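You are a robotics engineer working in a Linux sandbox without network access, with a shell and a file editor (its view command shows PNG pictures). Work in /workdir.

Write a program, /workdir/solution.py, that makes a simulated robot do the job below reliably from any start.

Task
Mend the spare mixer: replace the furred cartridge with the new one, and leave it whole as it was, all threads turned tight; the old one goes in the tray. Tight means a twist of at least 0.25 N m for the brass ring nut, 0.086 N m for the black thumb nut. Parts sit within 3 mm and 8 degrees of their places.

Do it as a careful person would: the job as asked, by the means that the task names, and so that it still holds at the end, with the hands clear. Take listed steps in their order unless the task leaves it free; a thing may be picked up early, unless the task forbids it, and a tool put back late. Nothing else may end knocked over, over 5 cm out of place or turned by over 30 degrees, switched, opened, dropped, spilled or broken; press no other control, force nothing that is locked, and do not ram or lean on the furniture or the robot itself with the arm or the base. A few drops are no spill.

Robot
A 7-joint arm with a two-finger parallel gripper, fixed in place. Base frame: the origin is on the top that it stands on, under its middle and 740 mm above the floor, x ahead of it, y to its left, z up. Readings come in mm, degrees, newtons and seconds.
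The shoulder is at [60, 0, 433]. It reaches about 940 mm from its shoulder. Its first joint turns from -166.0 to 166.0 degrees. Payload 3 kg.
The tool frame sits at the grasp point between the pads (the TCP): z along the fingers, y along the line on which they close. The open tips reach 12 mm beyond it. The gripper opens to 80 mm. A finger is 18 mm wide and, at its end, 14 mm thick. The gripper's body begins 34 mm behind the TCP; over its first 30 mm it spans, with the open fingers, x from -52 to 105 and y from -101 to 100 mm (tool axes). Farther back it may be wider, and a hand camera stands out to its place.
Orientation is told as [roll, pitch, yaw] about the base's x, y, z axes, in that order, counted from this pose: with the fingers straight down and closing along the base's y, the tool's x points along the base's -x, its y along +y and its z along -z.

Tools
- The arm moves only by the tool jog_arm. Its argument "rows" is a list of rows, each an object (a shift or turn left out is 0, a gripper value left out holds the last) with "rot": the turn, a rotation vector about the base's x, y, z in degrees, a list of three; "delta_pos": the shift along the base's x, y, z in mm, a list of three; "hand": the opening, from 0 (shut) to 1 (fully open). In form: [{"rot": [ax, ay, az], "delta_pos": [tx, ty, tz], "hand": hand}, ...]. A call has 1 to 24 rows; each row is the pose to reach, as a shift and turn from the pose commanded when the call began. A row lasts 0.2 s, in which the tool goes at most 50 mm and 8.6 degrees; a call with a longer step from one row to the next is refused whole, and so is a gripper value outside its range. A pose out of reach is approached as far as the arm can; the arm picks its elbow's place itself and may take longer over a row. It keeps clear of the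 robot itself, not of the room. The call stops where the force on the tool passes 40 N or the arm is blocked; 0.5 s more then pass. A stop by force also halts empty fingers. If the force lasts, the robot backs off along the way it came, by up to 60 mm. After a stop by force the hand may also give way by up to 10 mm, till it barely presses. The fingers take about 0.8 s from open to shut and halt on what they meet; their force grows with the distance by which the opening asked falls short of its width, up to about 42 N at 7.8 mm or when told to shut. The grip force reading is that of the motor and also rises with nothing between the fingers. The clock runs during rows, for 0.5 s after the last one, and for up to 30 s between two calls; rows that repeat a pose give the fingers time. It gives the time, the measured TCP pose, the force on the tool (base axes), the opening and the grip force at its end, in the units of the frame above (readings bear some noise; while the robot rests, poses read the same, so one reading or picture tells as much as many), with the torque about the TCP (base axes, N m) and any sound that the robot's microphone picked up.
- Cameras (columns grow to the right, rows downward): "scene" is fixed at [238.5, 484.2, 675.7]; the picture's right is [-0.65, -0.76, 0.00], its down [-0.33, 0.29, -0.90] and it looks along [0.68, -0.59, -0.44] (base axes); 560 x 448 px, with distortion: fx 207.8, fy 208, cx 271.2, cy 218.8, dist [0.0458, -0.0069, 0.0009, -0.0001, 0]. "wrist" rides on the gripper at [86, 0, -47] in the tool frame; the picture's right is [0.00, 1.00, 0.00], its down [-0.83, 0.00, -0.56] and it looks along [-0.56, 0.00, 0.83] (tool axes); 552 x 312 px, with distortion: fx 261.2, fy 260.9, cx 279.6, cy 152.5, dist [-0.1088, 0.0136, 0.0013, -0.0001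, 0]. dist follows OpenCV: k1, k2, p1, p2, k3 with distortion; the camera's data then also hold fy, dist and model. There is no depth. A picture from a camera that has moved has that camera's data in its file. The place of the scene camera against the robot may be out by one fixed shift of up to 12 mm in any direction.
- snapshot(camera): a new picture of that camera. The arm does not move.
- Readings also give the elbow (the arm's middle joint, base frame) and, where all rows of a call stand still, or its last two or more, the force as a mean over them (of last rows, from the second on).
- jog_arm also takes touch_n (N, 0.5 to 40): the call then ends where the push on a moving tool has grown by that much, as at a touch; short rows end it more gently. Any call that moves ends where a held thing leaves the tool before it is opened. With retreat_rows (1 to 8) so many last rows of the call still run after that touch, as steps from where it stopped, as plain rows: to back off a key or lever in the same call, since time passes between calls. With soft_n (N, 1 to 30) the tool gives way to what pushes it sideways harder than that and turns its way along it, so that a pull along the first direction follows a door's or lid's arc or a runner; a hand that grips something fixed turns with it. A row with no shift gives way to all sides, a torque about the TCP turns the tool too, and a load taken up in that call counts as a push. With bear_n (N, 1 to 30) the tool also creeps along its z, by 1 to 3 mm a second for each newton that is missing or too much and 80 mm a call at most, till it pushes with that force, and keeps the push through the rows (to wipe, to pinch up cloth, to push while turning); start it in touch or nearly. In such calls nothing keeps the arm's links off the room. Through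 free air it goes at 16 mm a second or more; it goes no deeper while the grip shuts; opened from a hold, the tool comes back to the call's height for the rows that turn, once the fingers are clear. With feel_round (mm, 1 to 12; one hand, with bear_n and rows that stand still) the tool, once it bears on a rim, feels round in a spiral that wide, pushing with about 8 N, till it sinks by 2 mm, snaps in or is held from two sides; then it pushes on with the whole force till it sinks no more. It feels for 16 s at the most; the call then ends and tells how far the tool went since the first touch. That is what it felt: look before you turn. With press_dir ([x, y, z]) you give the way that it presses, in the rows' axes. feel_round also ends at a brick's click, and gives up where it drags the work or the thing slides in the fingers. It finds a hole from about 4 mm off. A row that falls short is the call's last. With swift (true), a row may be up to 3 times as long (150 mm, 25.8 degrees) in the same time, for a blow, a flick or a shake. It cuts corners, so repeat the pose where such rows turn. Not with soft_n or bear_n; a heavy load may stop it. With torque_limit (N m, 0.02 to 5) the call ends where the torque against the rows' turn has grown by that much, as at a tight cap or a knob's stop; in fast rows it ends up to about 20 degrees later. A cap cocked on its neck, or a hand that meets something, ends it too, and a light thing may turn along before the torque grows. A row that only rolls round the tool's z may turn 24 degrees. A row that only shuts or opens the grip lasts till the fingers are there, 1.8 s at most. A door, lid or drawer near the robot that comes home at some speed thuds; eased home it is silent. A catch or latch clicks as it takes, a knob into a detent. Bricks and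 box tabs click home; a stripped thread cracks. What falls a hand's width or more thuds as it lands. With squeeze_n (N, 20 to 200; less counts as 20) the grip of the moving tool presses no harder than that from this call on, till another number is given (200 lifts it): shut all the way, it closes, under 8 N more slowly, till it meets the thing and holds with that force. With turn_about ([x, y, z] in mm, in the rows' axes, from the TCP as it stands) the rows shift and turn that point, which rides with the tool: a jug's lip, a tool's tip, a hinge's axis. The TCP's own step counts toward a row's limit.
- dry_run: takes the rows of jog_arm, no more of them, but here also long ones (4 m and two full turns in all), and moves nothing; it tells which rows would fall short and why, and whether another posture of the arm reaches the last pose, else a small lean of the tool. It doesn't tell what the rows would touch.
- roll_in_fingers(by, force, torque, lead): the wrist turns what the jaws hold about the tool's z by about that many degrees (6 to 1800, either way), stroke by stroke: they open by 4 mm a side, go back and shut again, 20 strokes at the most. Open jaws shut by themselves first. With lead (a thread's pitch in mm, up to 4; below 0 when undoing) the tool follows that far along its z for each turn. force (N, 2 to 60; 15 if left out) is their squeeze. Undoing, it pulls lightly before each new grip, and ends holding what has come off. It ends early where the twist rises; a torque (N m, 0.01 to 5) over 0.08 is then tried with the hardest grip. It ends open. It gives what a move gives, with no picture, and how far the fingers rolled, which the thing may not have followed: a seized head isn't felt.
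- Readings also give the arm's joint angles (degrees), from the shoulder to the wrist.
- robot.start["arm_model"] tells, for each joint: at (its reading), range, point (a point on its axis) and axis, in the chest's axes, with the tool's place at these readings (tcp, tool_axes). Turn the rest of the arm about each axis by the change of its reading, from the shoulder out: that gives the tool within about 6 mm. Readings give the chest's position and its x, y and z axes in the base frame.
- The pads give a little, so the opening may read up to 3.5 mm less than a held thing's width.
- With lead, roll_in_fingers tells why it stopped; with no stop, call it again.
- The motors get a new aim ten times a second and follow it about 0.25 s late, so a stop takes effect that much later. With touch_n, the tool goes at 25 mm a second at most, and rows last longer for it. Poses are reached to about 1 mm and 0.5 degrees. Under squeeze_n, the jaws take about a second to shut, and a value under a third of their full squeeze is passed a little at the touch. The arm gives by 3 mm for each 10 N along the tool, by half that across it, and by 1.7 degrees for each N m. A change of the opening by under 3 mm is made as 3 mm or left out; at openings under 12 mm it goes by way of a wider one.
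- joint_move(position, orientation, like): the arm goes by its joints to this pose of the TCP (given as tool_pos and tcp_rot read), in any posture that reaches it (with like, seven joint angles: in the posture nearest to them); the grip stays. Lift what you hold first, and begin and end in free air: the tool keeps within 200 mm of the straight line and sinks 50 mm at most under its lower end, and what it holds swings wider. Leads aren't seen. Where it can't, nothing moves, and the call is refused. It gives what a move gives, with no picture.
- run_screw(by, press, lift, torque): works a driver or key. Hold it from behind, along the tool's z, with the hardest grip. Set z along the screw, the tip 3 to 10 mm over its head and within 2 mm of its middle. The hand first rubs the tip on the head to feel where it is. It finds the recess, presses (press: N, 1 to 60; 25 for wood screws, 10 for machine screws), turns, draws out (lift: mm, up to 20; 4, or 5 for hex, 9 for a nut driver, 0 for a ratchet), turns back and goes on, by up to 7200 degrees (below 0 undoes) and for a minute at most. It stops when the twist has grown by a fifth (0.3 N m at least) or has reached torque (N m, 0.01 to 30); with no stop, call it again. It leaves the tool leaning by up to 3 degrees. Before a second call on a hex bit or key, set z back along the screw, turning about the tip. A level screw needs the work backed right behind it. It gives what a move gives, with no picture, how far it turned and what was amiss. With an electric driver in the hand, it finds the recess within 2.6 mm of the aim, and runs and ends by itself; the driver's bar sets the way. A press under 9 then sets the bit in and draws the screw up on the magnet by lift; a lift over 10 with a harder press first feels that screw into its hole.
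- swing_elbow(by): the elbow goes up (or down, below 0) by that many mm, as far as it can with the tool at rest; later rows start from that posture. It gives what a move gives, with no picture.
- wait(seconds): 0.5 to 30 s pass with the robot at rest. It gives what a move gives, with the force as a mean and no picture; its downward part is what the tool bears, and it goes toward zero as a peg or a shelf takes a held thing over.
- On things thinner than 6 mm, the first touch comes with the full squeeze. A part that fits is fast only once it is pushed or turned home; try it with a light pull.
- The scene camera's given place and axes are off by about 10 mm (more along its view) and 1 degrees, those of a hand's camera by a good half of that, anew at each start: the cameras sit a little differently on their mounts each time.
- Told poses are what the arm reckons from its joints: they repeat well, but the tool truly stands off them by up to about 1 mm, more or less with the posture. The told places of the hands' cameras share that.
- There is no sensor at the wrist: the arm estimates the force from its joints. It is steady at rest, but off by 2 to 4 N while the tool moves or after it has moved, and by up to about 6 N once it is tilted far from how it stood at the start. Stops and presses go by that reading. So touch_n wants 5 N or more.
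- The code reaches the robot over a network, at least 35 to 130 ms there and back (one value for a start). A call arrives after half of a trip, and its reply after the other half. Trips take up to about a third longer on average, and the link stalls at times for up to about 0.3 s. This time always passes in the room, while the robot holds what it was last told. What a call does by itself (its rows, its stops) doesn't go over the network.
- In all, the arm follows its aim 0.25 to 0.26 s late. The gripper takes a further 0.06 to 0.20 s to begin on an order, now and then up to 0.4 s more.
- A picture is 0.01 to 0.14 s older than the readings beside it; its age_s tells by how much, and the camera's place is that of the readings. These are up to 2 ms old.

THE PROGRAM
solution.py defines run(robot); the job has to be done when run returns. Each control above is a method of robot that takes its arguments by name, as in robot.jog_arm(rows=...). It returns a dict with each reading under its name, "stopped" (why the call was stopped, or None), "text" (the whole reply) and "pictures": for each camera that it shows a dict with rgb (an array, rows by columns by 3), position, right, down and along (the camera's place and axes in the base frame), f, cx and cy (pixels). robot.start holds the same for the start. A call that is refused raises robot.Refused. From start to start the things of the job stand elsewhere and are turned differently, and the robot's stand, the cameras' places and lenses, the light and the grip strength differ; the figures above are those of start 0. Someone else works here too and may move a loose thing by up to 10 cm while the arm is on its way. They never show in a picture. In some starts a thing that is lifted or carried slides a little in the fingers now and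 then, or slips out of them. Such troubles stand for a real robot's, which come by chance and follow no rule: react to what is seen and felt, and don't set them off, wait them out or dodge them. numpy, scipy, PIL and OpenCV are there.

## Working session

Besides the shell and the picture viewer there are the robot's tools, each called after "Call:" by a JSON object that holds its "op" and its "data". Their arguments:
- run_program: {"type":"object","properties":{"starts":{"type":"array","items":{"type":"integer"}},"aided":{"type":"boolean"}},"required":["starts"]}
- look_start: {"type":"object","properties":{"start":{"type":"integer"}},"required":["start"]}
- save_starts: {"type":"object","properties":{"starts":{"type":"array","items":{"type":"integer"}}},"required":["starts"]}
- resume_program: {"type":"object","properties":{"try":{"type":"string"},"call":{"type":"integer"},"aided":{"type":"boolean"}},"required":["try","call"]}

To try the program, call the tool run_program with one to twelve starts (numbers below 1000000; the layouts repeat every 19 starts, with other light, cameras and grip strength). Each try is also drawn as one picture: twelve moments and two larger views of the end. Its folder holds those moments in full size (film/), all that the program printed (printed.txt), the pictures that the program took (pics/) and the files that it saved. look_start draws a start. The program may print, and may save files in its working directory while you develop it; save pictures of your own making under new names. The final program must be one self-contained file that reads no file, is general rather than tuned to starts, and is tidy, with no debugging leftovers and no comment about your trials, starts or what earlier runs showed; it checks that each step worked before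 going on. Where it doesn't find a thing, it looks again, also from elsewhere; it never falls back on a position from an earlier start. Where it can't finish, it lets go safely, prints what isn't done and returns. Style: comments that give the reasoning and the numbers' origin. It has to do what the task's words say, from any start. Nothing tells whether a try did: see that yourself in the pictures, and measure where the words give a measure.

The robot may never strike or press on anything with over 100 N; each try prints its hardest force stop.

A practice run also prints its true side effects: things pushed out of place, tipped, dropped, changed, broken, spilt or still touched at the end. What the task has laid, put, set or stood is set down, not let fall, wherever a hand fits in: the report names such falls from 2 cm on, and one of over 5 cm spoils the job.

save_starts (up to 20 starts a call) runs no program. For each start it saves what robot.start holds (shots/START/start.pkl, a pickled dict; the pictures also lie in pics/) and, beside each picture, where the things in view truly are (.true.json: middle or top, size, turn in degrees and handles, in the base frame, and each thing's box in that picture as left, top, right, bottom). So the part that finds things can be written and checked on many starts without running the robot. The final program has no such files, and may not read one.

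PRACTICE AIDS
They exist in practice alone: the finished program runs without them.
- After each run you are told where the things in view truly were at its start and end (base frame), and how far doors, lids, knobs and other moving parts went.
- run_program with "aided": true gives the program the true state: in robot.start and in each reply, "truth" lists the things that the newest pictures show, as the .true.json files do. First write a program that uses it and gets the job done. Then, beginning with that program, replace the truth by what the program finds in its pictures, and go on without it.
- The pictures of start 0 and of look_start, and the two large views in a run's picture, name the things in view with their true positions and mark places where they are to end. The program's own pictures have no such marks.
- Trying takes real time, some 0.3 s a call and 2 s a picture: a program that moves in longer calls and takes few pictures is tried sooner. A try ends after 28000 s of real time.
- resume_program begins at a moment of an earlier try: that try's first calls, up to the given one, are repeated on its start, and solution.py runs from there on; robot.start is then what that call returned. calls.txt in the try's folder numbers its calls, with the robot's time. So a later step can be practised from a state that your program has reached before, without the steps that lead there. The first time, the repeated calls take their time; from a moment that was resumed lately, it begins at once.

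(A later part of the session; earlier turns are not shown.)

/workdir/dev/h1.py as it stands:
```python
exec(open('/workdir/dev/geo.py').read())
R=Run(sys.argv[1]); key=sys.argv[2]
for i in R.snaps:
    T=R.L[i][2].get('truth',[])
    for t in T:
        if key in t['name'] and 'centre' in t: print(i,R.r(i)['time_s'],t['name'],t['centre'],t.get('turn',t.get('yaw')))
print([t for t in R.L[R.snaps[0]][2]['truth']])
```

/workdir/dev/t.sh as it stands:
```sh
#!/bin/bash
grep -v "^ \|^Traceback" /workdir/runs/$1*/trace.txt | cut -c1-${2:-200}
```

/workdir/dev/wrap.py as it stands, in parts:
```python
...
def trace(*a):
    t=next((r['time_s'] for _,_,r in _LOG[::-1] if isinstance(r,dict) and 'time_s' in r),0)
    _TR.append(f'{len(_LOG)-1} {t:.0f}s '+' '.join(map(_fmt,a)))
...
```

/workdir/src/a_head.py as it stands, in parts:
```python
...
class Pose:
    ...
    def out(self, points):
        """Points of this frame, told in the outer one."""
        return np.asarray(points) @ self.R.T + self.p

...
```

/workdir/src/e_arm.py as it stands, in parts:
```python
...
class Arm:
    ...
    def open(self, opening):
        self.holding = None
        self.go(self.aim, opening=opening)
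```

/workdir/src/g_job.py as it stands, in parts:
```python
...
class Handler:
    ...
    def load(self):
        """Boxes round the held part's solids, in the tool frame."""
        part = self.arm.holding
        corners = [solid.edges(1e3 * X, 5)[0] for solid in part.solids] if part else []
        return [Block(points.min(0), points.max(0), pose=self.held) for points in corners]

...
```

Call:
{"op": "run_program", "data": {"starts": [38,39,40,41,42,43,44,45,46,47,48,49], "aided": true}}

```text
start 38: the program ran to its end; ended at 569 s after 392 calls; force stops 0; side effects: none; picture: runs/015_start38/film.png
truly, at the start (base frame, mm): new cartridge middle [655.0, 203.0, 40.0], turned 30.0 degrees; chrome tap lever middle [490.0, 222.0, 161.0], turned 45.0 degrees; chrome collar middle [467.0, 198.0, 127.0], turned 45.0 degrees; black thumb nut middle [467.0, 198.0, 174.0], turned 45.0 degrees; tray top [661.0, 393.0, 14.0], turned 45.0 degrees
truly, at the end (base frame, mm): chrome tap lever middle [491.0, 223.0, 161.0], turned 45.0 degrees; chrome collar middle [467.0, 199.0, 127.0], turned 75.0 degrees; black thumb nut middle [467.0, 199.0, 174.0], turned 116.0 degrees; furred cartridge middle [661.0, 392.0, 54.0], turned -45.0 degrees; tray top [661.0, 393.0, 14.0], turned 45.0 degrees; spare mixer middle [489.0, 221.0, 67.0], turned 45.0 degrees; tap parts board middle [488.0, 220.0, 5.0], turned 45.0 degrees; tap leaflet middle [181.0, 380.0, 133.0], turned 27.0 degrees; tray middle [661.0, 393.0, 24.0], turned 45.0 degrees
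The mixer is mended.
392 569s END cpu 15.63

start 39: the program ran to its end; ended at 711 s after 480 calls; force stops 0; side effects: none; picture: runs/015_start39/film.png
truly, at the start (base frame, mm): new cartridge middle [441.0, 551.0, 17.0], turned 97.0 degrees; chrome tap lever middle [290.0, 453.0, 161.0], turned 90.0 degrees; chrome collar middle [290.0, 420.0, 127.0], turned 90.0 degrees; black thumb nut middle [290.0, 420.0, 174.0], turned 90.0 degrees; tray top [290.0, 695.0, 14.0], turned 90.0 degrees; tap leaflet middle [9.0, 550.0, 133.0], turned 89.0 degrees; spare mixer middle [290.0, 451.0, 67.0], turned 90.0 degrees; tap parts board middle [290.0, 450.0, 5.0], turned 90.0 degrees; tray middle [290.0, 695.0, 24.0], turned 90.0 degrees
truly, at the end (base frame, mm): chrome tap lever middle [290.0, 454.0, 161.0], turned 91.0 degrees; chrome collar middle [291.0, 420.0, 127.0], turned 90.0 degrees; black thumb nut middle [291.0, 420.0, 174.0], turned -152.0 degrees; furred cartridge middle [291.0, 693.0, 54.0], turned -36.0 degrees; tray top [290.0, 695.0, 14.0], turned 90.0 degrees; spare mixer middle [291.0, 452.0, 67.0], turned 90.0 degrees; tap parts board middle [290.0, 450.0, 5.0], turned 90.0 degrees; tap leaflet middle [9.0, 550.0, 133.0], turned 89.0 degrees; tray middle [290.0, 695.0, 24.0], turned 90.0 degrees
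Setback: the tray isn't where it was.
Setback: the furred cartridge isn't where it was.
The mixer is mended.
480 711s END cpu 26.37

start 40: the program ran to its end; ended at 593 s after 397 calls; force stops 0; side effects: none; picture: runs/015_start40/film.png
truly, at the start (base frame, mm): new cartridge middle [361.0, 598.0, 40.0], turned 49.0 degrees; chrome tap lever middle [240.0, 503.0, 161.0], turned 90.0 degrees; chrome collar middle [240.0, 470.0, 127.0], turned 90.0 degrees; black thumb nut middle [240.0, 470.0, 174.0], turned 90.0 degrees; tray top [240.0, 745.0, 14.0], turned 90.0 degrees
truly, at the end (base frame, mm): chrome tap lever middle [240.0, 504.0, 161.0], turned 89.0 degrees; chrome collar middle [240.0, 470.0, 129.0], turned 90.0 degrees; black thumb nut middle [239.0, 470.0, 174.0], turned 154.0 degrees; furred cartridge middle [242.0, 744.0, 54.0], turned 0.0 degrees; tray top [240.0, 745.0, 14.0], turned 90.0 degrees; spare mixer middle [239.0, 501.0, 67.0], turned 90.0 degrees; tap parts board middle [240.0, 500.0, 5.0], turned 90.0 degrees; tray middle [240.0, 745.0, 24.0], turned 90.0 degrees
The mixer is mended.
397 593s END cpu 16.23

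start 41: the program ran to its end; ended at 521 s after 337 calls; force stops 0; side effects: none; picture: runs/015_start41/film.png
truly, at the start (base frame, mm): new cartridge middle [426.0, 528.0, 40.0], turned 115.0 degrees; chrome tap lever middle [290.0, 403.0, 161.0], turned 90.0 degrees; chrome collar middle [290.0, 370.0, 127.0], turned 90.0 degrees; black thumb nut middle [290.0, 370.0, 174.0], turned 90.0 degrees; tray top [290.0, 645.0, 14.0], turned 90.0 degrees; spare mixer middle [290.0, 401.0, 67.0], turned 90.0 degrees
truly, at the end (base frame, mm): new cartridge middle [290.0, 371.0, 135.0], turned 89.0 degrees; chrome tap lever middle [256.0, 233.0, 25.0], turned 95.0 degrees; chrome collar middle [290.0, 370.0, 129.0], turned 119.0 degrees; black thumb nut middle [365.0, 271.0, 17.0], turned 73.0 degrees; furred cartridge middle [292.0, 643.0, 54.0], turned 0.0 degrees; tray top [290.0, 645.0, 14.0], turned 90.0 degrees
Setback: the lever isn't where it was.
Stopped, since the lever is nowhere to be seen. Not done: lever fitted, thumb nut fitted
337 521s END cpu 35.03

start 42: the program ran to its end; ended at 942 s after 628 calls; force stops 1, the hardest at 40 N; side effects: none; picture: runs/015_start42/film.png
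truly, at the start (base frame, mm): new cartridge middle [397.0, 558.0, 19.0], turned -89.0 degrees; chrome tap lever middle [240.0, 403.0, 161.0], turned 90.0 degrees; chrome collar middle [240.0, 370.0, 127.0], turned 90.0 degrees; black thumb nut middle [240.0, 370.0, 174.0], turned 90.0 degrees; tray top [240.0, 645.0, 14.0], turned 90.0 degrees; tap leaflet middle [-164.0, 448.0, 133.0], turned 95.0 degrees
truly, at the end (base frame, mm): chrome tap lever middle [240.0, 404.0, 161.0], turned 90.0 degrees; chrome collar middle [240.0, 370.0, 129.0], turned 29.0 degrees; black thumb nut middle [240.0, 370.0, 174.0], turned -175.0 degrees; furred cartridge middle [243.0, 645.0, 54.0], turned 0.0 degrees; tray top [240.0, 645.0, 14.0], turned 90.0 degrees; spare mixer middle [240.0, 402.0, 67.0], turned 90.0 degrees; tap parts board middle [240.0, 400.0, 5.0], turned 90.0 degrees; tray middle [240.0, 645.0, 24.0], turned 90.0 degrees
Setback: the collar has slipped out of the fingers.
Setback: the new cartridge has slipped out of the fingers.
Setback: the new cartridge doesn't go on.
Setback: the new cartridge doesn't sit right.
The mixer is mended.
628 942s END cpu 57.23

start 43: the program ran to its end; ended at 679 s after 502 calls; force stops 0; side effects: none; picture: runs/015_start43/film.png
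truly, at the start (base frame, mm): new cartridge middle [244.0, 440.0, 50.0], turned 68.0 degrees; chrome tap lever middle [340.0, 453.0, 161.0], turned 90.0 degrees; chrome collar middle [340.0, 420.0, 127.0], turned 90.0 degrees; black thumb nut middle [340.0, 420.0, 174.0], turned 90.0 degrees; tray top [340.0, 695.0, 14.0], turned 90.0 degrees; spare mixer middle [340.0, 451.0, 67.0], turned 90.0 degrees; tap parts board middle [340.0, 450.0, 5.0], turned 90.0 degrees
truly, at the end (base frame, mm): new cartridge middle [340.0, 422.0, 144.0], turned 90.0 degrees; chrome tap lever middle [370.0, 293.0, 25.0], turned 91.0 degrees; brass ring nut middle [400.0, 200.0, 18.0], turned 80.0 degrees; chrome collar middle [296.0, 320.0, 24.0], turned 90.0 degrees; black thumb nut middle [415.0, 320.0, 17.0], turned 79.0 degrees; furred cartridge middle [343.0, 694.0, 54.0], turned 0.0 degrees; tray top [340.0, 695.0, 14.0], turned 90.0 degrees; spare mixer middle [340.0, 452.0, 67.0], turned 90.0 degrees; tap parts board middle [340.0, 450.0, 5.0], turned 90.0 degrees; tray middle [340.0, 695.0, 24.0], turned 90.0 degrees; tap leaflet middle [-20.0, 458.0, 133.0], turned 72.0 degrees
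Setback: the tray isn't where it was.
Setback: the new cartridge doesn't sit right.
Setback: the new cartridge doesn't go on.
Setback: the new cartridge doesn't sit right.
Setback: the new cartridge doesn't sit right.
Setback: the new cartridge doesn't sit right.
Stopped, since 5 tries with the new cartridge have failed. Not done: new cartridge fitted, ring nut fitted, collar fitted, lever fitted, thumb nut fitted
502 679s END cpu 28.38

start 44: the program ran to its end; ended at 326 s after 222 calls; force stops 0; side effects: none; picture: runs/015_start44/film.png
truly, at the start (base frame, mm): new cartridge middle [345.0, 637.0, 50.0], turned 27.0 degrees; chrome tap lever middle [340.0, 503.0, 161.0], turned 90.0 degrees; chrome collar middle [340.0, 470.0, 127.0], turned 90.0 degrees; black thumb nut middle [340.0, 470.0, 174.0], turned 90.0 degrees; tray top [340.0, 745.0, 14.0], turned 90.0 degrees; tap leaflet middle [65.0, 443.0, 133.0], turned 94.0 degrees
truly, at the end (base frame, mm): new cartridge middle [290.0, 609.0, 29.0], turned 117.0 degrees; chrome tap lever middle [370.0, 343.0, 25.0], turned 90.0 degrees; brass ring nut middle [400.0, 249.0, 18.0], turned 77.0 degrees; chrome collar middle [296.0, 369.0, 24.0], turned 90.0 degrees; black thumb nut middle [415.0, 370.0, 17.0], turned 72.0 degrees; furred cartridge middle [329.0, 733.0, 54.0], turned 0.0 degrees; tray top [340.0, 745.0, 14.0], turned 90.0 degrees; tray middle [340.0, 745.0, 24.0], turned 90.0 degrees; spare mixer middle [340.0, 502.0, 67.0], turned 90.0 degrees; tap parts board middle [340.0, 500.0, 5.0], turned 90.0 degrees; tap leaflet middle [65.0, 443.0, 133.0], turned 94.0 degrees
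Setback: the fingers missed the new cartridge.
Stopped, since the hand can't get at the new cartridge. Not done: new cartridge fitted, ring nut fitted, collar fitted, lever fitted, thumb nut fitted
222 326s END cpu 16.57

start 45: the program ran to its end; ended at 603 s after 388 calls; force stops 0; side effects: none; picture: runs/015_start45/film.png
truly, at the start (base frame, mm): new cartridge middle [252.0, 637.0, 50.0], turned 29.0 degrees; chrome tap lever middle [190.0, 503.0, 161.0], turned 90.0 degrees; chrome collar middle [190.0, 470.0, 127.0], turned 90.0 degrees; black thumb nut middle [190.0, 470.0, 174.0], turned 90.0 degrees; tray top [190.0, 745.0, 14.0], turned 90.0 degrees; spare mixer middle [190.0, 501.0, 67.0], turned 90.0 degrees; tap parts board middle [190.0, 500.0, 5.0], turned 90.0 degrees; tap leaflet middle [-200.0, 552.0, 133.0], turned 93.0 degrees
truly, at the end (base frame, mm): chrome tap lever middle [191.0, 505.0, 161.0], turned 91.0 degrees; chrome collar middle [190.0, 471.0, 129.0], turned 90.0 degrees; black thumb nut middle [191.0, 470.0, 174.0], turned 160.0 degrees; furred cartridge middle [192.0, 744.0, 54.0], turned -1.0 degrees; tray top [190.0, 745.0, 14.0], turned 90.0 degrees; spare mixer middle [191.0, 502.0, 67.0], turned 90.0 degrees; tap parts board middle [190.0, 500.0, 5.0], turned 90.0 degrees; tray middle [190.0, 745.0, 24.0], turned 90.0 degrees
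The mixer is mended.
388 603s END cpu 15.60

start 46: the program ran to its end; ended at 608 s after 399 calls; force stops 0; side effects: none; picture: runs/015_start46/film.png
truly, at the start (base frame, mm): new cartridge middle [471.0, 541.0, 40.0], turned 86.0 degrees; chrome tap lever middle [340.0, 453.0, 161.0], turned 90.0 degrees; chrome collar middle [340.0, 420.0, 127.0], turned 90.0 degrees; black thumb nut middle [340.0, 420.0, 174.0], turned 90.0 degrees; tray top [340.0, 695.0, 14.0], turned 90.0 degrees; spare mixer middle [340.0, 451.0, 67.0], turned 90.0 degrees; tap parts board middle [340.0, 450.0, 5.0], turned 90.0 degrees
truly, at the end (base frame, mm): chrome tap lever middle [341.0, 454.0, 161.0], turned 89.0 degrees; chrome collar middle [340.0, 420.0, 129.0], turned 120.0 degrees; black thumb nut middle [340.0, 420.0, 174.0], turned 152.0 degrees; furred cartridge middle [343.0, 695.0, 54.0], turned 0.0 degrees; tray top [340.0, 695.0, 14.0], turned 90.0 degrees; spare mixer middle [340.0, 451.0, 67.0], turned 90.0 degrees; tap parts board middle [340.0, 450.0, 5.0], turned 90.0 degrees; tray middle [340.0, 695.0, 24.0], turned 90.0 degrees; tap leaflet middle [1.0, 563.0, 133.0], turned 82.0 degrees
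The mixer is mended.
399 608s END cpu 15.92

start 47: the program ran to its end; ended at 562 s after 369 calls; force stops 0; side effects: none; picture: runs/015_start47/film.png
truly, at the start (base frame, mm): new cartridge middle [137.0, 584.0, 50.0], turned -155.0 degrees; chrome tap lever middle [140.0, 453.0, 161.0], turned 90.0 degrees; chrome collar middle [140.0, 420.0, 127.0], turned 90.0 degrees; black thumb nut middle [140.0, 420.0, 174.0], turned 90.0 degrees; tray top [140.0, 695.0, 14.0], turned 90.0 degrees; tap leaflet middle [-243.0, 429.0, 133.0], turned 75.0 degrees; spare mixer middle [140.0, 451.0, 67.0], turned 90.0 degrees
truly, at the end (base frame, mm): new cartridge middle [140.0, 396.0, 135.0], turned 91.0 degrees; chrome tap lever middle [304.0, 535.0, 15.0], turned 90.0 degrees; chrome collar middle [140.0, 394.0, 127.0], turned 92.0 degrees; black thumb nut middle [277.0, 263.0, 7.0], turned 56.0 degrees; furred cartridge middle [135.0, 695.0, 54.0], turned 0.0 degrees; tray top [140.0, 695.0, 14.0], turned 90.0 degrees; tap leaflet middle [-243.0, 429.0, 133.0], turned 75.0 degrees; spare mixer middle [140.0, 425.0, 67.0], turned 90.0 degrees; tap parts board middle [140.0, 450.0, 5.0], turned 90.0 degrees
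Setback: the collar has slipped out of the fingers.
Stopped, since the hand can't get at the collar. Not done: collar fitted, lever fitted, thumb nut fitted
369 562s END cpu 24.23

start 48: the program ran to its end; ended at 705 s after 465 calls; force stops 0; side effects: none; picture: runs/015_start48/film.png
truly, at the start (base frame, mm): new cartridge middle [722.0, 277.0, 40.0], turned 62.0 degrees; chrome tap lever middle [490.0, 222.0, 161.0], turned 45.0 degrees; chrome collar middle [467.0, 198.0, 127.0], turned 45.0 degrees; black thumb nut middle [467.0, 198.0, 174.0], turned 45.0 degrees; tray top [661.0, 393.0, 14.0], turned 45.0 degrees; spare mixer middle [489.0, 220.0, 67.0], turned 45.0 degrees
truly, at the end (base frame, mm): chrome tap lever middle [490.0, 222.0, 161.0], turned 46.0 degrees; chrome collar middle [467.0, 199.0, 129.0], turned 45.0 degrees; black thumb nut middle [466.0, 199.0, 174.0], turned 158.0 degrees; furred cartridge middle [662.0, 393.0, 54.0], turned -45.0 degrees; tray top [661.0, 393.0, 14.0], turned 45.0 degrees; spare mixer middle [488.0, 221.0, 67.0], turned 45.0 degrees; tap parts board middle [488.0, 220.0, 5.0], turned 45.0 degrees; tap leaflet middle [258.0, 314.0, 133.0], turned 54.0 degrees; tray middle [661.0, 393.0, 24.0], turned 45.0 degrees
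Setback: the ring nut doesn't go on.
Setback: the thumb nut isn't where it was.
The mixer is mended.
465 705s END cpu 19.93

start 49: the program ran to its end; ended at 621 s after 412 calls; force stops 0; side effects: none; picture: runs/015_start49/film.png
truly, at the start (base frame, mm): new cartridge middle [510.0, 317.0, 50.0], turned 62.0 degrees; chrome tap lever middle [349.0, 292.0, 161.0], turned 45.0 degrees; chrome collar middle [325.0, 269.0, 127.0], turned 45.0 degrees; black thumb nut middle [325.0, 269.0, 174.0], turned 45.0 degrees; tray top [520.0, 463.0, 14.0], turned 45.0 degrees; tap leaflet middle [60.0, 449.0, 133.0], turned 44.0 degrees
truly, at the end (base frame, mm): chrome tap lever middle [350.0, 293.0, 161.0], turned 45.0 degrees; chrome collar middle [326.0, 269.0, 127.0], turned 45.0 degrees; black thumb nut middle [326.0, 269.0, 174.0], turned 139.0 degrees; furred cartridge middle [519.0, 463.0, 54.0], turned -2.0 degrees; tray top [520.0, 463.0, 14.0], turned 45.0 degrees; spare mixer middle [348.0, 291.0, 67.0], turned 45.0 degrees; tap parts board middle [347.0, 290.0, 5.0], turned 45.0 degrees; tap leaflet middle [60.0, 449.0, 133.0], turned 44.0 degrees; tray middle [520.0, 463.0, 24.0], turned 45.0 degrees
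Setback: the tray isn't where it was.
The mixer is mended.
412 621s END cpu 19.06
```

```bash
cd /workdir; dev/t.sh 015_start47 190 | grep -v " felt " | tail -22; python dev/h1.py 015_start47 "spare" | head -n -1 | tail -12;  for s in 38 39 40 41 42 45 46 48 49; do echo == $s; dev/t.sh 015_start$s 150 | sed -n '/lower collar/,/seated collar/p' | cut -c1-130; done
```

```text
315 494s grip collar 52.10 [0.23 -0.48 0.41 -0.21 0.30 0.01]
319 499s hold collar 0.56 was [-0.55 0.08 15.3] d [2.72 0.06 -0.82] [-0.96 -3.17 -0.03]
319 499s held [1.65 0.24 29.2]
324 509s lower collar (0 0) 136.96 (-1.30 -0.70 1.00) stopped in row 24: the force on the tool changed by as much as was asked; the commanded pose now lies on the row's line, as far along as
329 515s lower collar (0 0) 135.15 (-2.00 -1.50 0.60) stopped in row 5: the force on the tool changed by as much as was asked; the commanded pose now lies on the row's line, as far along as 
332 519s lower collar (0.70 0) 123.76 (-1.20 -0.20 1.30) stopped in row 10: the force on the tool changed by as much as was asked; the commanded pose now lies on the row's line, as far along
337 524s lower collar (-0.70 0) 126.97 (-2.20 -3.60 4.00) stopped in row 3: the force on the tool changed by as much as was asked; the commanded pose now lies on the row's line, as far along
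342 530s lower collar (0 0.70) 124.15 (0.90 3.30 1.50) stopped in row 6: the force on the tool changed by as much as was asked; the commanded pose now lies on the row's line, as far along as
347 535s lower collar (0 -0.70) 124.86 (-0.60 0.90 1.70) stopped in row 4: the force on the tool changed by as much as was asked; the commanded pose now lies on the row's line, as far along 
352 541s !! jog_arm ft_torque: [-0.1, -0.18, 0.06] | heard: snap | stopped in row 6: the force on the tool changed by as much as was asked; the commanded pose now lies on the row's line, as 
352 541s SETBACK the collar has slipped out of the fingers
353 542s !! jog_arm ft_torque: [0.17, -0.02, -0.02] | stopped in row 4: the held thing left the tool; the commanded pose is now the measured one
356 545s seated collar (0.26 0.28 0.29 0.27 0.31 0.28 0.31 0.29 0.21) 0.33 [-0.41 0.78 16.6] 0.04 0.00
359 548s sight collar ((0.65 [-221.8 498.3 28.2] 89.97) (0.61 [-177.8 486.9 26.9] 90.24))
359 548s examine collar 1 0.62 ([-222.1 498.2 29.1] 89.91 -105.29)
361 553s REFUSED joint_move it found no way there; nothing moved
363 554s sight collar ()
366 558s REFUSED joint_move it found no way there; nothing moved
367 558s sight collar ((0.49 [-59.0 441.4 26.4] 89.75) (0.49 [198.5 338.0 37.1] 90.36))
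367 558s examine collar 2 0.62 ([-222.1 498.2 29.1] 89.91 -105.29)
367 558s TROUBLE the hand can't get at the collar
369 562s END cpu 24.23
255 383.1 spare mixer [140.0, 452.0, 67.0] 90.0
258 387.4 spare mixer [140.0, 452.0, 67.0] 90.0
260 388.4 spare mixer [140.0, 452.0, 67.0] 90.0
267 401.6 spare mixer [140.0, 452.0, 67.0] 90.0
304 480.1 spare mixer [141.0, 452.0, 67.0] 90.0
307 484.7 spare mixer [141.0, 452.0, 67.0] 90.0
309 485.6 spare mixer [141.0, 452.0, 67.0] 90.0
319 499.4 spare mixer [141.0, 452.0, 67.0] 90.0
356 545.4 spare mixer [140.0, 425.0, 67.0] 90.0
359 548.5 spare mixer [140.0, 425.0, 67.0] 90.0
363 554.1 spare mixer [140.0, 425.0, 67.0] 90.0
367 558.3 spare mixer [140.0, 425.0, 67.0] 90.0
== 38
301 440s lower collar (0 0) 115.44 (-0.90 -0.40 -0.20) None [0.48 -0.09 -0.00 -0.07 0.21 -0.15]
302 441s press 2.14 143.40 (-4.80 -2.20 12.60) None None
303 442s !! jog_arm ft_torque: [-0.14, 0.02, 0.1] | heard: snap
303 442s press 0.74 142.50 (-6.90 -3.50 14.10) None snap
304 442s press -0.16 142.50 (-6.00 -3.10 15.90) None None
310 449s seated collar (0.79 0.79 0.28 0.32 0.31 0.38 0.32 0.24 0.24) 0.56 [0.68 0.23 0.25] 0.35 0.00
== 39
392 580s lower collar (0 0) 114.79 (0.20 0.90 1.30) None [0.24 0.31 0.00 -0.20 -0.10 -0.23]
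393 581s !! jog_arm ft_torque: [-0.17, 0.22, 0.26] | heard: snap
393 581s press 1.49 142.10 (-1.70 -3.80 14.90) None snap
394 582s press 0.09 142.00 (-2.00 -4.20 17.30) None None
400 589s seated collar (0.81 0.80 0.43 0.29 0.30 0.37 0.30 0.29 0.22) 0.56 [0.50 0.42 0.38] 0.20 0.00
== 40
305 460s lower collar (0 0) 115.57 (-1.10 -0.30 3.60) None [-0.24 0.25 0.00 0.00 -0.00 0.10]
306 461s press 2.27 143.10 (-2.90 -0.70 13.00) None None
307 462s press 0.97 143.00 (-1.00 -1.60 15.00) None None
313 468s seated collar (0.84 0.85 0.61 0.37 0.37 0.34 0.39 0.35 0.21) 0.57 [0.04 -0.30 1.62] 0.38 0.00
== 41
307 463s lower collar (0 0) 115.50 (-2.30 -0.20 -0.80) None [0.10 0.10 -0.00 -0.00 -0.20 -0.40]
308 464s press 2.20 143.00 (-4.30 -3.40 10.20) None None
309 465s press 0.80 142.90 (-3.50 -2.80 12.30) None None
315 471s seated collar (0.92 0.92 0.58 0.31 0.36 0.38 0.40 0.36 0.26) 0.57 [-0.17 0.05 0.94] 0.55 -0.00
== 42
529 796s lower collar (0 0) 116.00 (0.50 0.70 0.00) None [-0.65 0.05 -0.00 -0.20 0.20 -0.19]
530 797s press 2.70 143.40 (-1.20 -1.60 10.80) None None
531 798s press 1.20 143.30 (-1.20 -0.70 13.50) None None
537 805s seated collar (0.90 0.90 0.90 0.35 0.35 0.30 0.39 0.34 0.23) 0.56 [-0.17 0.38 1.57] 0.20 0.00
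== 45
301 469s lower collar (0 0) 115.22 (1.40 1.70 0.00) None [-0.30 -0.09 -0.00 -0.00 0.10 0.11]
302 470s press 1.92 143.50 (-0.20 -2.90 12.40) None None
303 471s press 1.02 143.50 (1.40 -2.70 14.40) None None
309 478s seated collar (0.85 0.85 0.85 0.31 0.28 0.32 0.36 0.31 0.21) 0.57 [0.05 0.76 1.18] 0.61 -0.00
== 46
299 460s lower collar (0 0) 115.15 (0.50 0.50 2.80) None [0.05 -0.05 -0.00 -0.00 0.10 0.08]
300 462s press 1.85 143.10 (-2.30 -2.00 14.30) None None
301 463s press 0.95 143.10 (-2.80 -2.90 16.70) None None
307 470s seated collar (0.89 0.90 0.37 0.39 0.37 0.44 0.38 0.33 0.31) 0.56 [-0.12 -0.18 1.10] 0.30 0.00
== 48
371 556s lower collar (0 0) 115.34 (1.30 2.10 0.90) None [0.26 0.08 0.00 0.14 -0.14 0.01]
372 557s press 2.04 142.80 (-3.70 0.00 14.10) None None
373 558s press 1.14 142.70 (-4.50 -0.70 16.70) None None
379 565s seated collar (0.89 0.88 0.89 0.31 0.33 0.32 0.44 0.41 0.31) 0.58 [-0.03 0.71 1.39] 0.69 0.01
== 49
325 487s lower collar (0 0) 116.14 (-2.80 -0.10 1.00) None [0.17 0.04 0.00 0.00 -0.00 0.37]
326 488s !! jog_arm ft_torque: [-0.05, 0.26, 0.13] | heard: snap
326 488s press 2.84 143.40 (-2.60 -1.90 10.10) None snap
327 489s press 0.44 143.30 (-3.60 -2.70 15.80) None None
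333 495s seated collar (0.92 0.92 0.51 0.34 0.32 0.43 0.42 0.28 0.26) 0.57 [0.44 -0.26 0.70] 0.41 -0.00
```

```bash
cd /workdir && cat > dev/c.py <<'E'
"""c.py RUN a b: calls in detail"""
import sys,pickle,numpy as np
L=pickle.load(open(f'/workdir/runs/{sys.argv[1]}/log.pkl','rb'))
for i in range(int(sys.argv[2]),min(len(L),int(sys.argv[3])+1)):
    n,k,r=L[i]
    if isinstance(r,str): print(i,n,r); continue
    if n=='snapshot': print(i,'snap',[(t['name'][-9:],t['centre'],t['yaw'],t['tilt']) for t in r.get('truth',[]) if 'centre' in t and any(w in t['name'] for w in sys.argv[4:])]); continue
    last=k['rows'][-1] if 'rows' in k else {}
    print(i,n[:4],len(k.get('rows',[])),np.round(last.get('delta_pos',[]),1).tolist(),'h%.0f'%(80*last['hand']) if 'hand' in last else '','|',r['time_s'],r['tool_pos'],r['tcp_rot'],'F',r['contact_force'],'o',r['opening'],r['grip_force'],r.get('heard',''),str(r['stopped'] or '')[11:48])
E
python dev/c.py 015_start47 314 356 collar spare
```

```text
314 jog_ 8 [0.0, 0.0, -30.0]  | 492.4 [294.5, 203.7, 29.8] [0.4, 0.2, 91.0] F [-1.3, -1.5, 3.6] o 68.0 0.1  
315 jog_ 2 [0.0, 0.0, 0.0] h0 | 494.3 [294.6, 203.5, 29.6] [0.3, 0.2, 91.0] F [-1.2, -1.5, 3.7] o 52.1 32.9  
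316 jog_ 4 [0.0, 0.0, 30.0]  | 495.7 [294.1, 203.6, 59.5] [0.4, 0.2, 91.0] F [-0.1, 0.9, 1.3] o 52.1 32.8  
317 jog_ 5 [0.0, 0.0, 165.4]  | 497.4 [293.4, 203.8, 224.4] [0.2, 0.3, 90.9] F [-0.2, 0.1, 0.2] o 52.1 33.1  
318 jog_ 7 [-153.3, 216.7, 0.0]  | 499.4 [140.8, 420.6, 225.0] [0.2, 0.3, 90.9] F [0.7, 0.9, 1.0] o 51.3 30.2  
319 snap [('me collar', [141.0, 420.0, 205.0], 91.0, 0), ('are mixer', [141.0, 452.0, 67.0], 90.0, 0)]
320 jog_ 3 [-0.0, 2.3, -17.4]  | 500.7 [141.1, 422.7, 207.4] [0.2, 0.2, 90.9] F [-0.3, 0.8, 2.5] o 51.3 30.6  
321 jog_ 2 [-0.1, 0.3, -0.2]  | 501.7 [141.0, 422.7, 207.6] [0.1, 0.2, 90.9] F [-0.3, 0.7, 2.5] o 51.3 30.2  
322 jog_ 2 [0.0, 0.3, -0.4]  | 502.8 [140.8, 423.2, 206.3] [-0.3, 0.0, 90.9] F [-0.9, 0.7, 2.1] o 51.3 30.0  
323 jog_ 2 [0.2, -0.2, 0.9]  | 503.8 [140.7, 423.4, 207.7] [0.0, 0.1, 91.2] F [-1.3, 0.4, 1.0] o 51.3 29.8  
324 jog_ 24 [0.0, 0.0, -47.0]  | 509.1 [141.0, 423.7, 166.2] [0.0, 0.1, 91.3] F [-1.3, -0.7, 1.0] o 51.3 30.3  row 24: the force on the tool changed
325 jog_ 1 [0.0, -0.7, 3.0]  | 510.0 [141.6, 422.8, 170.0] [0.0, 0.1, 91.3] F [-1.7, -1.2, 0.1] o 51.3 30.5  
326 jog_ 2 [-0.6, 0.2, -0.8]  | 511.0 [140.6, 422.3, 168.8] [0.3, -0.3, 90.8] F [-1.3, -0.5, 0.4] o 51.3 30.4  
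327 jog_ 2 [0.4, 0.7, 0.4]  | 512.0 [141.0, 423.7, 169.5] [0.0, 0.1, 90.7] F [-0.9, -1.0, 0.6] o 51.3 30.6  
328 jog_ 2 [0.0, -0.7, -0.3]  | 513.0 [141.4, 423.1, 169.5] [-0.4, -0.2, 91.3] F [-1.2, -1.2, 0.2] o 51.3 30.3  
329 jog_ 13 [0.0, 0.0, -24.7]  | 514.6 [141.2, 423.4, 164.4] [-0.3, 0.0, 91.3] F [-2.0, -1.5, 0.6] o 51.3 30.3  row 5: the force on the tool changed 
330 jog_ 1 [-0.2, -1.1, 3.0]  | 515.4 [140.6, 421.7, 168.0] [0.2, -0.2, 91.0] F [-1.3, -0.4, 0.1] o 51.3 30.6  
331 jog_ 2 [0.4, 0.6, -0.6]  | 516.5 [141.0, 422.4, 167.3] [-0.2, 0.2, 90.9] F [-1.3, 0.2, 0.0] o 51.3 30.5  
332 jog_ 12 [0.0, 0.0, -22.9]  | 519.0 [141.3, 422.2, 153.0] [-0.2, 0.2, 91.0] F [-1.2, -0.2, 1.3] o 51.3 30.1  row 10: the force on the tool changed
333 jog_ 1 [-0.3, 1.5, 3.0]  | 519.8 [141.2, 422.8, 155.5] [0.1, 0.0, 91.0] F [-2.0, -2.3, 0.0] o 51.3 30.1  
334 jog_ 2 [-0.2, 0.9, 0.5]  | 520.8 [140.9, 423.0, 155.5] [0.1, 0.0, 91.0] F [-1.2, -3.4, -0.5] o 51.1 30.2  
335 jog_ 2 [0.1, 0.7, 0.5]  | 521.8 [140.8, 423.4, 156.0] [0.1, 0.1, 91.0] F [-0.9, -3.9, -1.2] o 51.1 29.5  
336 jog_ 2 [0.2, 0.3, 0.0]  | 522.8 [140.7, 423.6, 155.8] [-0.2, 0.3, 90.9] F [-2.4, -5.4, 0.0] o 51.1 29.8  
337 jog_ 6 [0.0, 0.0, -11.5]  | 524.0 [140.6, 423.9, 156.2] [-0.3, 0.4, 90.9] F [-2.2, -3.6, 4.0] o 51.1 30.2  row 3: the force on the tool changed 
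338 jog_ 1 [-0.3, -0.9, 3.0]  | 524.9 [141.0, 424.0, 157.5] [-0.1, -0.6, 90.8] F [-0.7, -1.7, -1.6] o 51.3 30.3  
339 jog_ 2 [-0.7, -1.0, 1.7]  | 525.9 [140.9, 425.4, 160.5] [0.1, -0.2, 91.4] F [0.3, 4.2, -0.6] o 51.1 29.5  
340 jog_ 2 [-0.6, -2.4, -1.3]  | 526.9 [140.4, 424.0, 159.4] [-0.3, -0.3, 90.8] F [2.3, 6.2, -0.6] o 51.1 30.3  
341 jog_ 2 [-0.1, -1.0, -0.2]  | 527.9 [140.7, 423.5, 159.2] [0.2, -0.3, 90.8] F [4.1, 9.2, -1.8] o 51.1 29.7  
342 jog_ 8 [0.0, 0.0, -14.7]  | 529.7 [140.5, 422.7, 153.4] [0.4, 0.0, 90.9] F [0.9, 3.3, 1.5] o 51.1 29.8  row 6: the force on the tool changed 
343 jog_ 1 [1.2, 0.3, 3.0]  | 530.5 [140.9, 422.5, 156.6] [0.1, 0.0, 90.8] F [-1.1, 5.6, -1.1] o 51.1 29.9  
344 jog_ 2 [0.8, 0.5, -0.2]  | 531.5 [140.8, 422.6, 156.7] [-0.3, 0.2, 91.3] F [0.0, 4.0, 0.5] o 51.1 29.9  
345 jog_ 2 [0.9, 0.4, -0.3]  | 532.5 [141.2, 422.5, 156.4] [0.2, 0.1, 90.9] F [-3.1, 4.0, 1.9] o 51.1 29.6  
346 jog_ 2 [0.5, 0.5, 0.0]  | 533.5 [141.6, 422.9, 156.5] [0.3, 0.3, 90.9] F [-3.9, 2.3, 1.4] o 51.1 29.8  
347 jog_ 6 [0.0, 0.0, -11.9]  | 534.9 [141.9, 422.7, 154.1] [0.4, 0.3, 90.9] F [-0.6, 0.9, 1.7] o 51.1 30.0  row 4: the force on the tool changed 
348 jog_ 1 [-0.9, -1.1, 3.0]  | 535.7 [141.2, 422.6, 156.6] [-0.3, -0.1, 91.1] F [-0.7, 4.7, -0.3] o 51.1 30.0  
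349 jog_ 2 [-0.2, -1.0, 0.5]  | 536.7 [141.3, 422.4, 156.8] [-0.1, -0.3, 91.0] F [-2.4, 7.6, -3.8] o 51.1 29.7  
350 jog_ 2 [-0.3, -0.8, 0.3]  | 537.7 [141.0, 422.2, 157.1] [-0.1, -0.5, 91.0] F [-2.0, 10.7, -4.7] o 51.1 29.1  
351 jog_ 2 [0.0, -0.6, 0.0]  | 538.7 [141.1, 422.2, 157.3] [0.1, 0.3, 90.9] F [-1.7, 11.9, -5.4] o 51.1 29.7  
352 jog_ 7 [0.0, 0.0, -12.6]  | 540.6 [141.3, 420.4, 155.6] [0.1, 0.2, 90.9] F [-0.7, -0.5, 10.5] o 9.2 32.6 snap row 6: the force on the tool changed 
353 jog_ 4 [0.0, 0.0, 59.4]  | 542.0 [141.4, 419.8, 212.0] [0.1, 0.7, 90.8] F [-0.4, -1.0, 1.5] o 0.0 22.6  row 4: the held thing left the tool; 
354 jog_ 1 [0.0, 0.0, 3.0] h80 | 543.4 [141.5, 419.6, 215.3] [0.1, 0.7, 90.8] F [-0.5, -1.8, 1.5] o 79.8 0.0  
355 jog_ 7 [-0.3, 1.5, 0.0] h80 | 545.4 [141.7, 420.9, 215.2] [0.0, -0.1, 136.2] F [-0.1, 0.3, 1.2] o 79.8 0.1  
356 snap [('me collar', [140.0, 394.0, 127.0], 92.0, 0), ('are mixer', [140.0, 425.0, 67.0], 90.0, 0)]
```

```bash
cd /workdir && cat > dev/h2.py <<'E'
"""true in-hand offsets at 'hold' pictures"""
import sys,pickle,glob,re,numpy as np
from scipy.spatial.transform import Rotation
H={'thumb nut':6.8,'lever':15,'collar':14.2,'ring nut':8,'furred cartridge':40,'new cartridge':40}
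for d in sorted(glob.glob(f'/workdir/runs/{sys.argv[1]}')):
    L=pickle.load(open(d+'/log.pkl','rb')); out=[]; last=None
    for l in open(d+'/trace.txt'):
        m=re.match(r'(\d+) \S+ hold ([a-z ]+) (0\.\d+)',l)
        if not m: continue
        i=int(m[1]); r=next(x[2] for x in L[i::-1] if isinstance(x[2],dict) and 'tool_pos' in x[2])
        t=[t for t in L[i][2].get('truth',[]) if m[2] in t['name']]
        if not t: continue
        R=Rotation.from_euler('xyz',r['tcp_rot'],degrees=True).as_matrix()@np.diag([-1,1,-1])
        q=R.T@(np.array(t[0]['centre'])-r['tool_pos'])
        out.append(('' if last==m[2] else '| '+m[2][:3]+' ')+f"{q[2]+H[m[2]]:.0f}"+(f"(x{q[0]:.0f})" if abs(q[0])>1.5 and m[2]!='lever' else '')+(f"(t{t[0]['tilt']})" if t[0]['tilt']>1 else '')+(f"[{m[3]}@{i}]" if float(m[3])<.6 else '')); last=m[2]
    print(d[-11:],' '.join(out))
E
python dev/h2.py '015*'
```

```text
015_start38 | thu 13(x-2)[0.56@31] 11 11 | lev 15(t3) 15(t3) 16(t3) | col 30 30 33(x2) | rin 25(x-2) 21 20 | fur 62 61 62 | new 62(x2) | rin 22 | col 29(x2) | lev 14 | thu 14
015_start39 | new 47(x-19)(t4)[0.42@41] | thu 14[0.52@63] 11 11 | lev 14(t3) 15(t3) 14(t3) | col 30 30 31 | rin 24 20 21 | fur 62 62 62 62[0.55@281] | new 62 | rin 21 | col 29 | lev 14 | thu 13
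015_start40 | thu 13[0.57@34] 11 11 | lev 15(t3) 15(t3) 15(t3) | col 30 30 30 | rin 24(x-2) 21 22 | fur 62 62 63 | new 61(x2) | rin 21 | col 29 | lev 14 | thu 13(x2)
015_start41 | thu 14 11 12 | lev 15(t3) 15(t3) 15(t3) | col 30 29 29 | rin 24 20 20 | fur 62 62 62 | new 62(x-2) | rin 22 | col 29
015_start42 | new 43(x-21)(t6) 61(x8) 63(x7) | thu 14 12 12 | lev 15(t3) 15(t3) 15(t3) | col 29 29 | rin 24 21 20 | fur 63 67 68 | new 68 70(t2)[0.56@365] 196(x67)[0.25@392] 62 | rin 22(t2) | col 29 | lev 14 | thu 14
015_start43 | thu 14 12 | lev 15(t3)[0.51@90] 15(t3) 18(t7)[0.25@96] | col 30 30 30 | rin 24 20 20 | fur 62 62 71[0.45@208] 62 | new 62 62 62 63 66 68(t2) 62 62 72[0.48@409] 72[0.42@412] 61 62 62 62 62
015_start44 | thu 14 12 13 | lev 15(t3) 15(t3) 15(t3) | col 29 29 29 | rin 24 21 21(x2) | fur 62 62 62
015_start45 | thu 13[0.55@33] 10 10 | lev 15(t3) 15(t3) 16(t3) | col 30 29 29 | rin 24 20 21 | fur 62[0.59@189] 62 63 | new 62(x2) | rin 21 | col 30 | lev 14 | thu 13
015_start46 | thu 14 12 | lev 15(t3) 15(t3) 15(t3) | col 30 30 29 | rin 25 20 20 | fur 62 62 62 | new 62 | rin 20 | col 28 | lev 13
015_start47 | new 64(x6)(t2) | thu 14[0.54@64] 12 12 | lev 15(t3) 17(t3) 18(t6) | col 30 30 33 | rin 24 20 21(x2) | fur 62 62 63 | new 62 | rin 21 | col 34[0.56@319]
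015_start48 | thu 14 11 | lev 15(t3) 15(t3) 15(t3) | col 29 30 30 | rin 24 20 21 | fur 62(x2) 62 64(x2) | new 62 | rin 24 25(x5) 24 | col 29 | lev 14 | thu 13
015_start49 | thu 14[0.51@29] 12 12 | lev 15(t3) 15(t3) 15(t3) | col 30 30 30 | rin 24 21 20 | fur 62 62 62 61(x-8) | new 62 | rin 21 | col 30 | lev 14 | thu 13
```

```bash
cd /workdir && dev/t.sh 015_start42 150 | grep -v " felt " | grep -B6 -A8 "slipped" | cut -c1-150
```

```text
196 292s grip collar 52.20 [-0.13 0.69 -0.50 -0.10 0.30 -0.09]
197 292s hold collar 0.95 was [0.68 -0.18 14.4] d [0.33 0.16 -0.97] [-0.07 -0.07 -0.00]
198 295s !! jog_arm ft_torque: [0.19, 0.01, 0.01] | heard: pop
200 297s hold collar 0.97 was [0.68 -0.18 14.4] d [0.06 0.13 -0.85] [0.08 -0.21 -0.00]
200 297s put collar [389.0 421.1 28.9 -0.00 -0.00 90.1] 23.66
202 300s !! jog_arm ft_torque: [-0.08, 0.06, 0.08] | heard: thud | stopped in row 4: the held thing left the tool; the commanded pose is now the measu
202 300s SETBACK the collar has slipped out of the fingers
207 307s sight collar ((0.38 [379.9 391.1 26.9] 90.63) (0.37 [377.3 391.4 29.0] 90.05))
209 309s sight collar ((0.84 [382.9 416.9 0.11] 0.34) (0.73 [383.3 416.8 24.1] 179.73))
209 309s examine collar 1 0.84 ([382.8 417.0 0.07] 0.57 0.00)
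213 318s sight collar ((0.96 [383.0 416.7 -0.41] 0.44) (0.50 [376.1 418.6 29.9] 179.79))
213 318s examine collar 2 0.88 ([382.8 416.9 -0.23] 0.04 -0.00)
221 330s grip ring nut 46.40 [-0.31 0.00 0.20 0.00 -0.00 0.44]
222 330s hold ring nut 0.72 was [-0.30 0.05 16.8] d [0.31 -0.04 -0.84] [-0.18 -1.03 -0.00]
234 354s pull -0.40 0.00 -9.90
--
293 440s down furred cartridge [0.38 0.57 4.07 0.20 -0.10 0.21] 1.50 [241.0 644.8 14.0]
297 444s confirm furred cartridge 0.79 0.69 [-0.49 -0.12 -0.00] -0.43
297 444s pick new cartridge [299.0 286.0 72.0 -0.00 -0.00 93.0]
301 449s confirm new cartridge 0.81 0.98 [-0.26 -0.30 -0.00] -3.08
303 450s confirm new cartridge 0.85 0.98 [-0.12 0.24 -0.00] 0.43
309 458s grip new cartridge 9.00 [-0.13 -0.23 0.20 -0.10 0.10 0.15]
310 459s SETBACK the new cartridge has slipped out of the fingers
312 463s !! jog_arm ft_torque: [-0.08, 0.14, 0.0] | heard: thud
315 466s sight new cartridge ((0.68 [298.6 285.9 8.21] 0.29) (0.42 [285.4 274.3 25.6] 90.09))
315 466s examine new cartridge 1 0.70 None
317 472s sight new cartridge ((0.69 [298.5 285.4 9.5] 0.32) (0.34 [307.9 272.9 24.9] 89.98))
317 472s examine new cartridge 2 0.68 ([298.3 285.6 8.93] 0.24 0.01)
317 472s pick new cartridge [298.3 285.6 72.0 -0.00 -0.00 90.0]
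320 478s confirm new cartridge 0.85 0.98 [0.25 -0.09 -0.00] -0.24
322 479s confirm new cartridge 0.86 0.98 [0.05 -0.15 -0.00] 0.62
```

```bash
cd /workdir && python dev/c.py 015_start42 196 203 collar; python dev/c.py 015_start42 308 315 new; dev/t.sh 015_start42 135 | grep -v " felt " | awk '$1>=328 && $1<=445'
```

```text
196 jog_ 2 [0.0, 0.0, 0.0] h0 | 292.5 [239.5, 371.0, 142.0] [0.3, 0.1, 90.0] F [0.9, 0.1, -0.1] o 52.2 32.0  
197 snap [('me collar', [240.0, 370.0, 127.0], 90.0, 0)]
198 jog_ 9 [-0.0, -0.0, 20.0]  | 295.0 [239.7, 371.0, 162.0] [0.3, 0.1, 90.0] F [-0.5, -0.6, 0.3] o 52.2 32.1 pop 
199 jog_ 8 [0.0, 0.0, 61.7]  | 297.2 [239.3, 371.3, 224.2] [0.3, 0.1, 90.0] F [0.7, 0.3, -1.1] o 52.2 31.7  
200 snap [('me collar', [240.0, 370.0, 209.0], 90.0, 0)]
201 jog_ 4 [149.4, 50.8, 0.0]  | 299.1 [388.8, 421.6, 223.6] [0.1, 0.0, 90.1] F [0.7, 0.0, -0.3] o 52.2 32.1  
202 jog_ 4 [0.0, 0.0, -150.3]  | 300.4 [388.8, 421.3, 102.5] [-0.2, 0.2, 90.0] F [0.7, 1.0, 0.5] o 32.8 0.0 thud row 4: the held thing left the tool; 
203 jog_ 8 [0.0, 0.0, 112.5]  | 302.6 [388.3, 421.0, 214.6] [-0.2, 0.2, 90.0] F [-0.5, -0.3, -0.2] o 0.0 22.4  
308 jog_ 8 [0.0, 0.0, -30.0]  | 456.5 [298.7, 285.8, 72.3] [0.1, 0.1, 90.5] F [0.3, 0.5, -0.1] o 24.5 0.1  
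309 jog_ 2 [0.0, 0.0, 0.0] h0 | 457.9 [298.6, 285.7, 72.2] [0.1, 0.1, 90.5] F [0.1, 0.4, -0.1] o 9.0 32.4  
310 jog_ 4 [0.0, 0.0, 30.0]  | 459.3 [299.1, 285.7, 102.1] [0.1, 0.1, 90.5] F [1.2, 0.2, -1.8] o 3.6 31.8  
311 jog_ 8 [0.0, 0.0, 112.9]  | 461.5 [298.8, 285.1, 215.3] [0.1, 0.2, 90.5] F [0.7, 0.0, -1.2] o 3.6 31.7  
312 jog_ 1 [0.0, 0.0, 0.0] h80 | 462.9 [298.8, 285.3, 215.1] [0.0, 0.2, 90.5] F [0.6, 0.0, -0.7] o 79.6 0.0 thud 
313 jog_ 6 [-0.1, 0.2, 0.0] h80 | 464.8 [299.0, 285.6, 215.4] [-0.4, -0.1, 49.8] F [0.3, -0.2, -1.3] o 79.6 0.0  
314 jog_ 2 [0.0, 0.0, -65.0] h80 | 465.9 [298.1, 286.2, 150.1] [-0.3, -0.1, 49.9] F [1.6, 0.5, 0.2] o 79.6 0.0  
315 snap [('cartridge', [300.0, 285.0, 50.0], 0.0, 0)]
329 490s hold new cartridge 0.66 was [0.05 -0.04 44.3] d [0.81 -0.01 1.58] [0.06 0.05 -0.03]
329 490s held [0.71 -0.02 64.5]
334 497s lower new cartridge (0 0) 112.08 (0.10 -0.50 0.60) stopped in row 10: the force on the tool changed by as much as was asked; t
336 499s lower new cartridge (0 0) 111.87 (0.80 0.40 1.20) stopped in row 4: the force on the tool changed by as much as was asked; the
341 504s lower new cartridge (0.70 0) 112.37 (1.10 2.00 1.70) stopped in row 3: the force on the tool changed by as much as was asked; 
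344 507s lower new cartridge (-0.70 0) 112.37 (0.70 1.00 -1.20) stopped in row 4: the force on the tool changed by as much as was asked
346 510s lower new cartridge (0 0.70) 111.77 (0.40 0.90 -0.40) stopped in row 4: the force on the tool changed by as much as was asked;
351 515s lower new cartridge (0 -0.70) 112.57 (0.60 -2.10 0.70) stopped in row 3: the force on the tool changed by as much as was asked
356 520s lower new cartridge (1.40 0) 112.28 (0.10 0.40 -0.30) stopped in row 4: the force on the tool changed by as much as was asked;
361 526s lower new cartridge (-1.40 0) 112.67 (1.00 1.70 -1.20) stopped in row 4: the force on the tool changed by as much as was asked
362 528s SETBACK the new cartridge doesn't go on
362 528s put new cartridge [299.4 270.9 74.6 -0.00 -0.00 90.1] 5.83
365 533s hold new cartridge 0.56 was [0.67 -0.02 46.7] d [2.36 0.01 1.60] [0.08 2.23 -0.03]
369 538s down new cartridge [0.41 0.39 5.93 -0.10 0.10 0.01] 2.80 [299.7 270.5 10.0]
376 547s sight new cartridge ((0.65 [300.4 268.7 7.95] 0.29) (0.40 [283.2 256.8 27.2] 90.17))
376 547s examine new cartridge 1 0.65 None
379 555s sight new cartridge ((0.67 [299.5 268.4 9.7] 0.37) (0.39 [313.4 257.7 28.7] 90.02))
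379 555s examine new cartridge 2 0.63 ([299.6 268.3 9.6] 0.33 0.00)
379 555s pick new cartridge [299.6 268.3 72.0 -0.00 -0.00 90.0]
382 560s confirm new cartridge 0.79 0.98 [-0.08 -0.18 -0.00] -0.38
384 561s confirm new cartridge 0.80 0.98 [0.34 0.14 -0.00] 0.46
388 567s grip new cartridge 8.60 [-0.45 -0.41 0.20 -0.10 -0.20 0.21]
389 569s !! jog_arm ft_torque: [0.0, -0.07, -0.05] | stopped in row 4: the force on the tool passed its limit at 40 N (the readings are
392 574s hold new cartridge 0.25 was [-0.50 -0.07 44.4] d [-1.23 0.07 1.61] [0.02 -0.03 -0.09]
392 574s held [-1.97 0.08 64.7]
397 582s lower new cartridge (0 0) 109.45 (0.60 -0.80 0.10) None [-0.07 0.45 -0.00 0.50 0.00 0.41]
398 583s press 14.45 164.80 (1.20 0.30 0.60) None None
399 585s press 5.15 155.70 (0.10 0.90 -0.50) None None
400 586s press -3.95 146.50 (1.40 1.00 0.60) None None
401 588s press -13.15 137.50 (-0.20 0.80 0.60) None None
402 590s press -22.15 137.30 (-5.50 -4.40 27.00) None None
408 597s seated new cartridge (0.26 0.19 0.20 0.21 0.22 0.19 0.20 0.19 0.27) 0.03 [1.72 -2.55 33.0] 0.69 1.35
408 597s SETBACK the new cartridge doesn't sit right
410 598s seated new cartridge (0.27 0.18 0.18 0.21 0.22 0.20 0.21 0.21 0.28) 0.03 [1.81 -2.47 32.9] 0.79 -0.80
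413 601s sight new cartridge ((0.17 [298.8 450.4 27.2] 90.04) (0.17 [304.8 582.0 26.9] 90.05))
416 607s sight new cartridge ((0.63 [307.2 267.8 8.24] 0.37) (0.36 [290.5 269.1 24.8] 90.67))
416 607s examine new cartridge 1 0.63 None
419 616s sight new cartridge ((0.63 [305.8 268.6 9.4] 0.22) (0.36 [318.4 279.7 26.8] 90.28))
419 616s examine new cartridge 2 0.53 ([305.9 267.9 9.1] 0.64 3.01)
419 616s pick new cartridge [305.9 267.9 72.0 -0.00 -0.00 93.0]
423 625s confirm new cartridge 0.85 0.96 [-0.26 0.89 -0.00] -2.79
425 626s confirm new cartridge 0.79 0.98 [-0.17 0.09 -0.00] 0.15
431 635s grip new cartridge 9.00 [-0.38 -0.37 0.40 -0.10 0.10 0.44]
435 640s hold new cartridge 0.85 was [-0.45 0.02 44.6] d [0.42 -0.38 -1.10] [0.33 -1.24 0.12]
435 640s held [-0.65 -0.47 62.1]
440 646s lower new cartridge (0 0) 122.36 (0.20 1.40 -0.60) stopped in row 6: the force on the tool changed by as much as was asked; th
444 652s lower new cartridge (0 0) 109.86 (-0.10 1.20 2.70) None [0.16 -0.25 0.00 0.00 -0.10 0.01]
445 653s press 14.86 166.70 (-1.20 -2.30 10.90) None None
```

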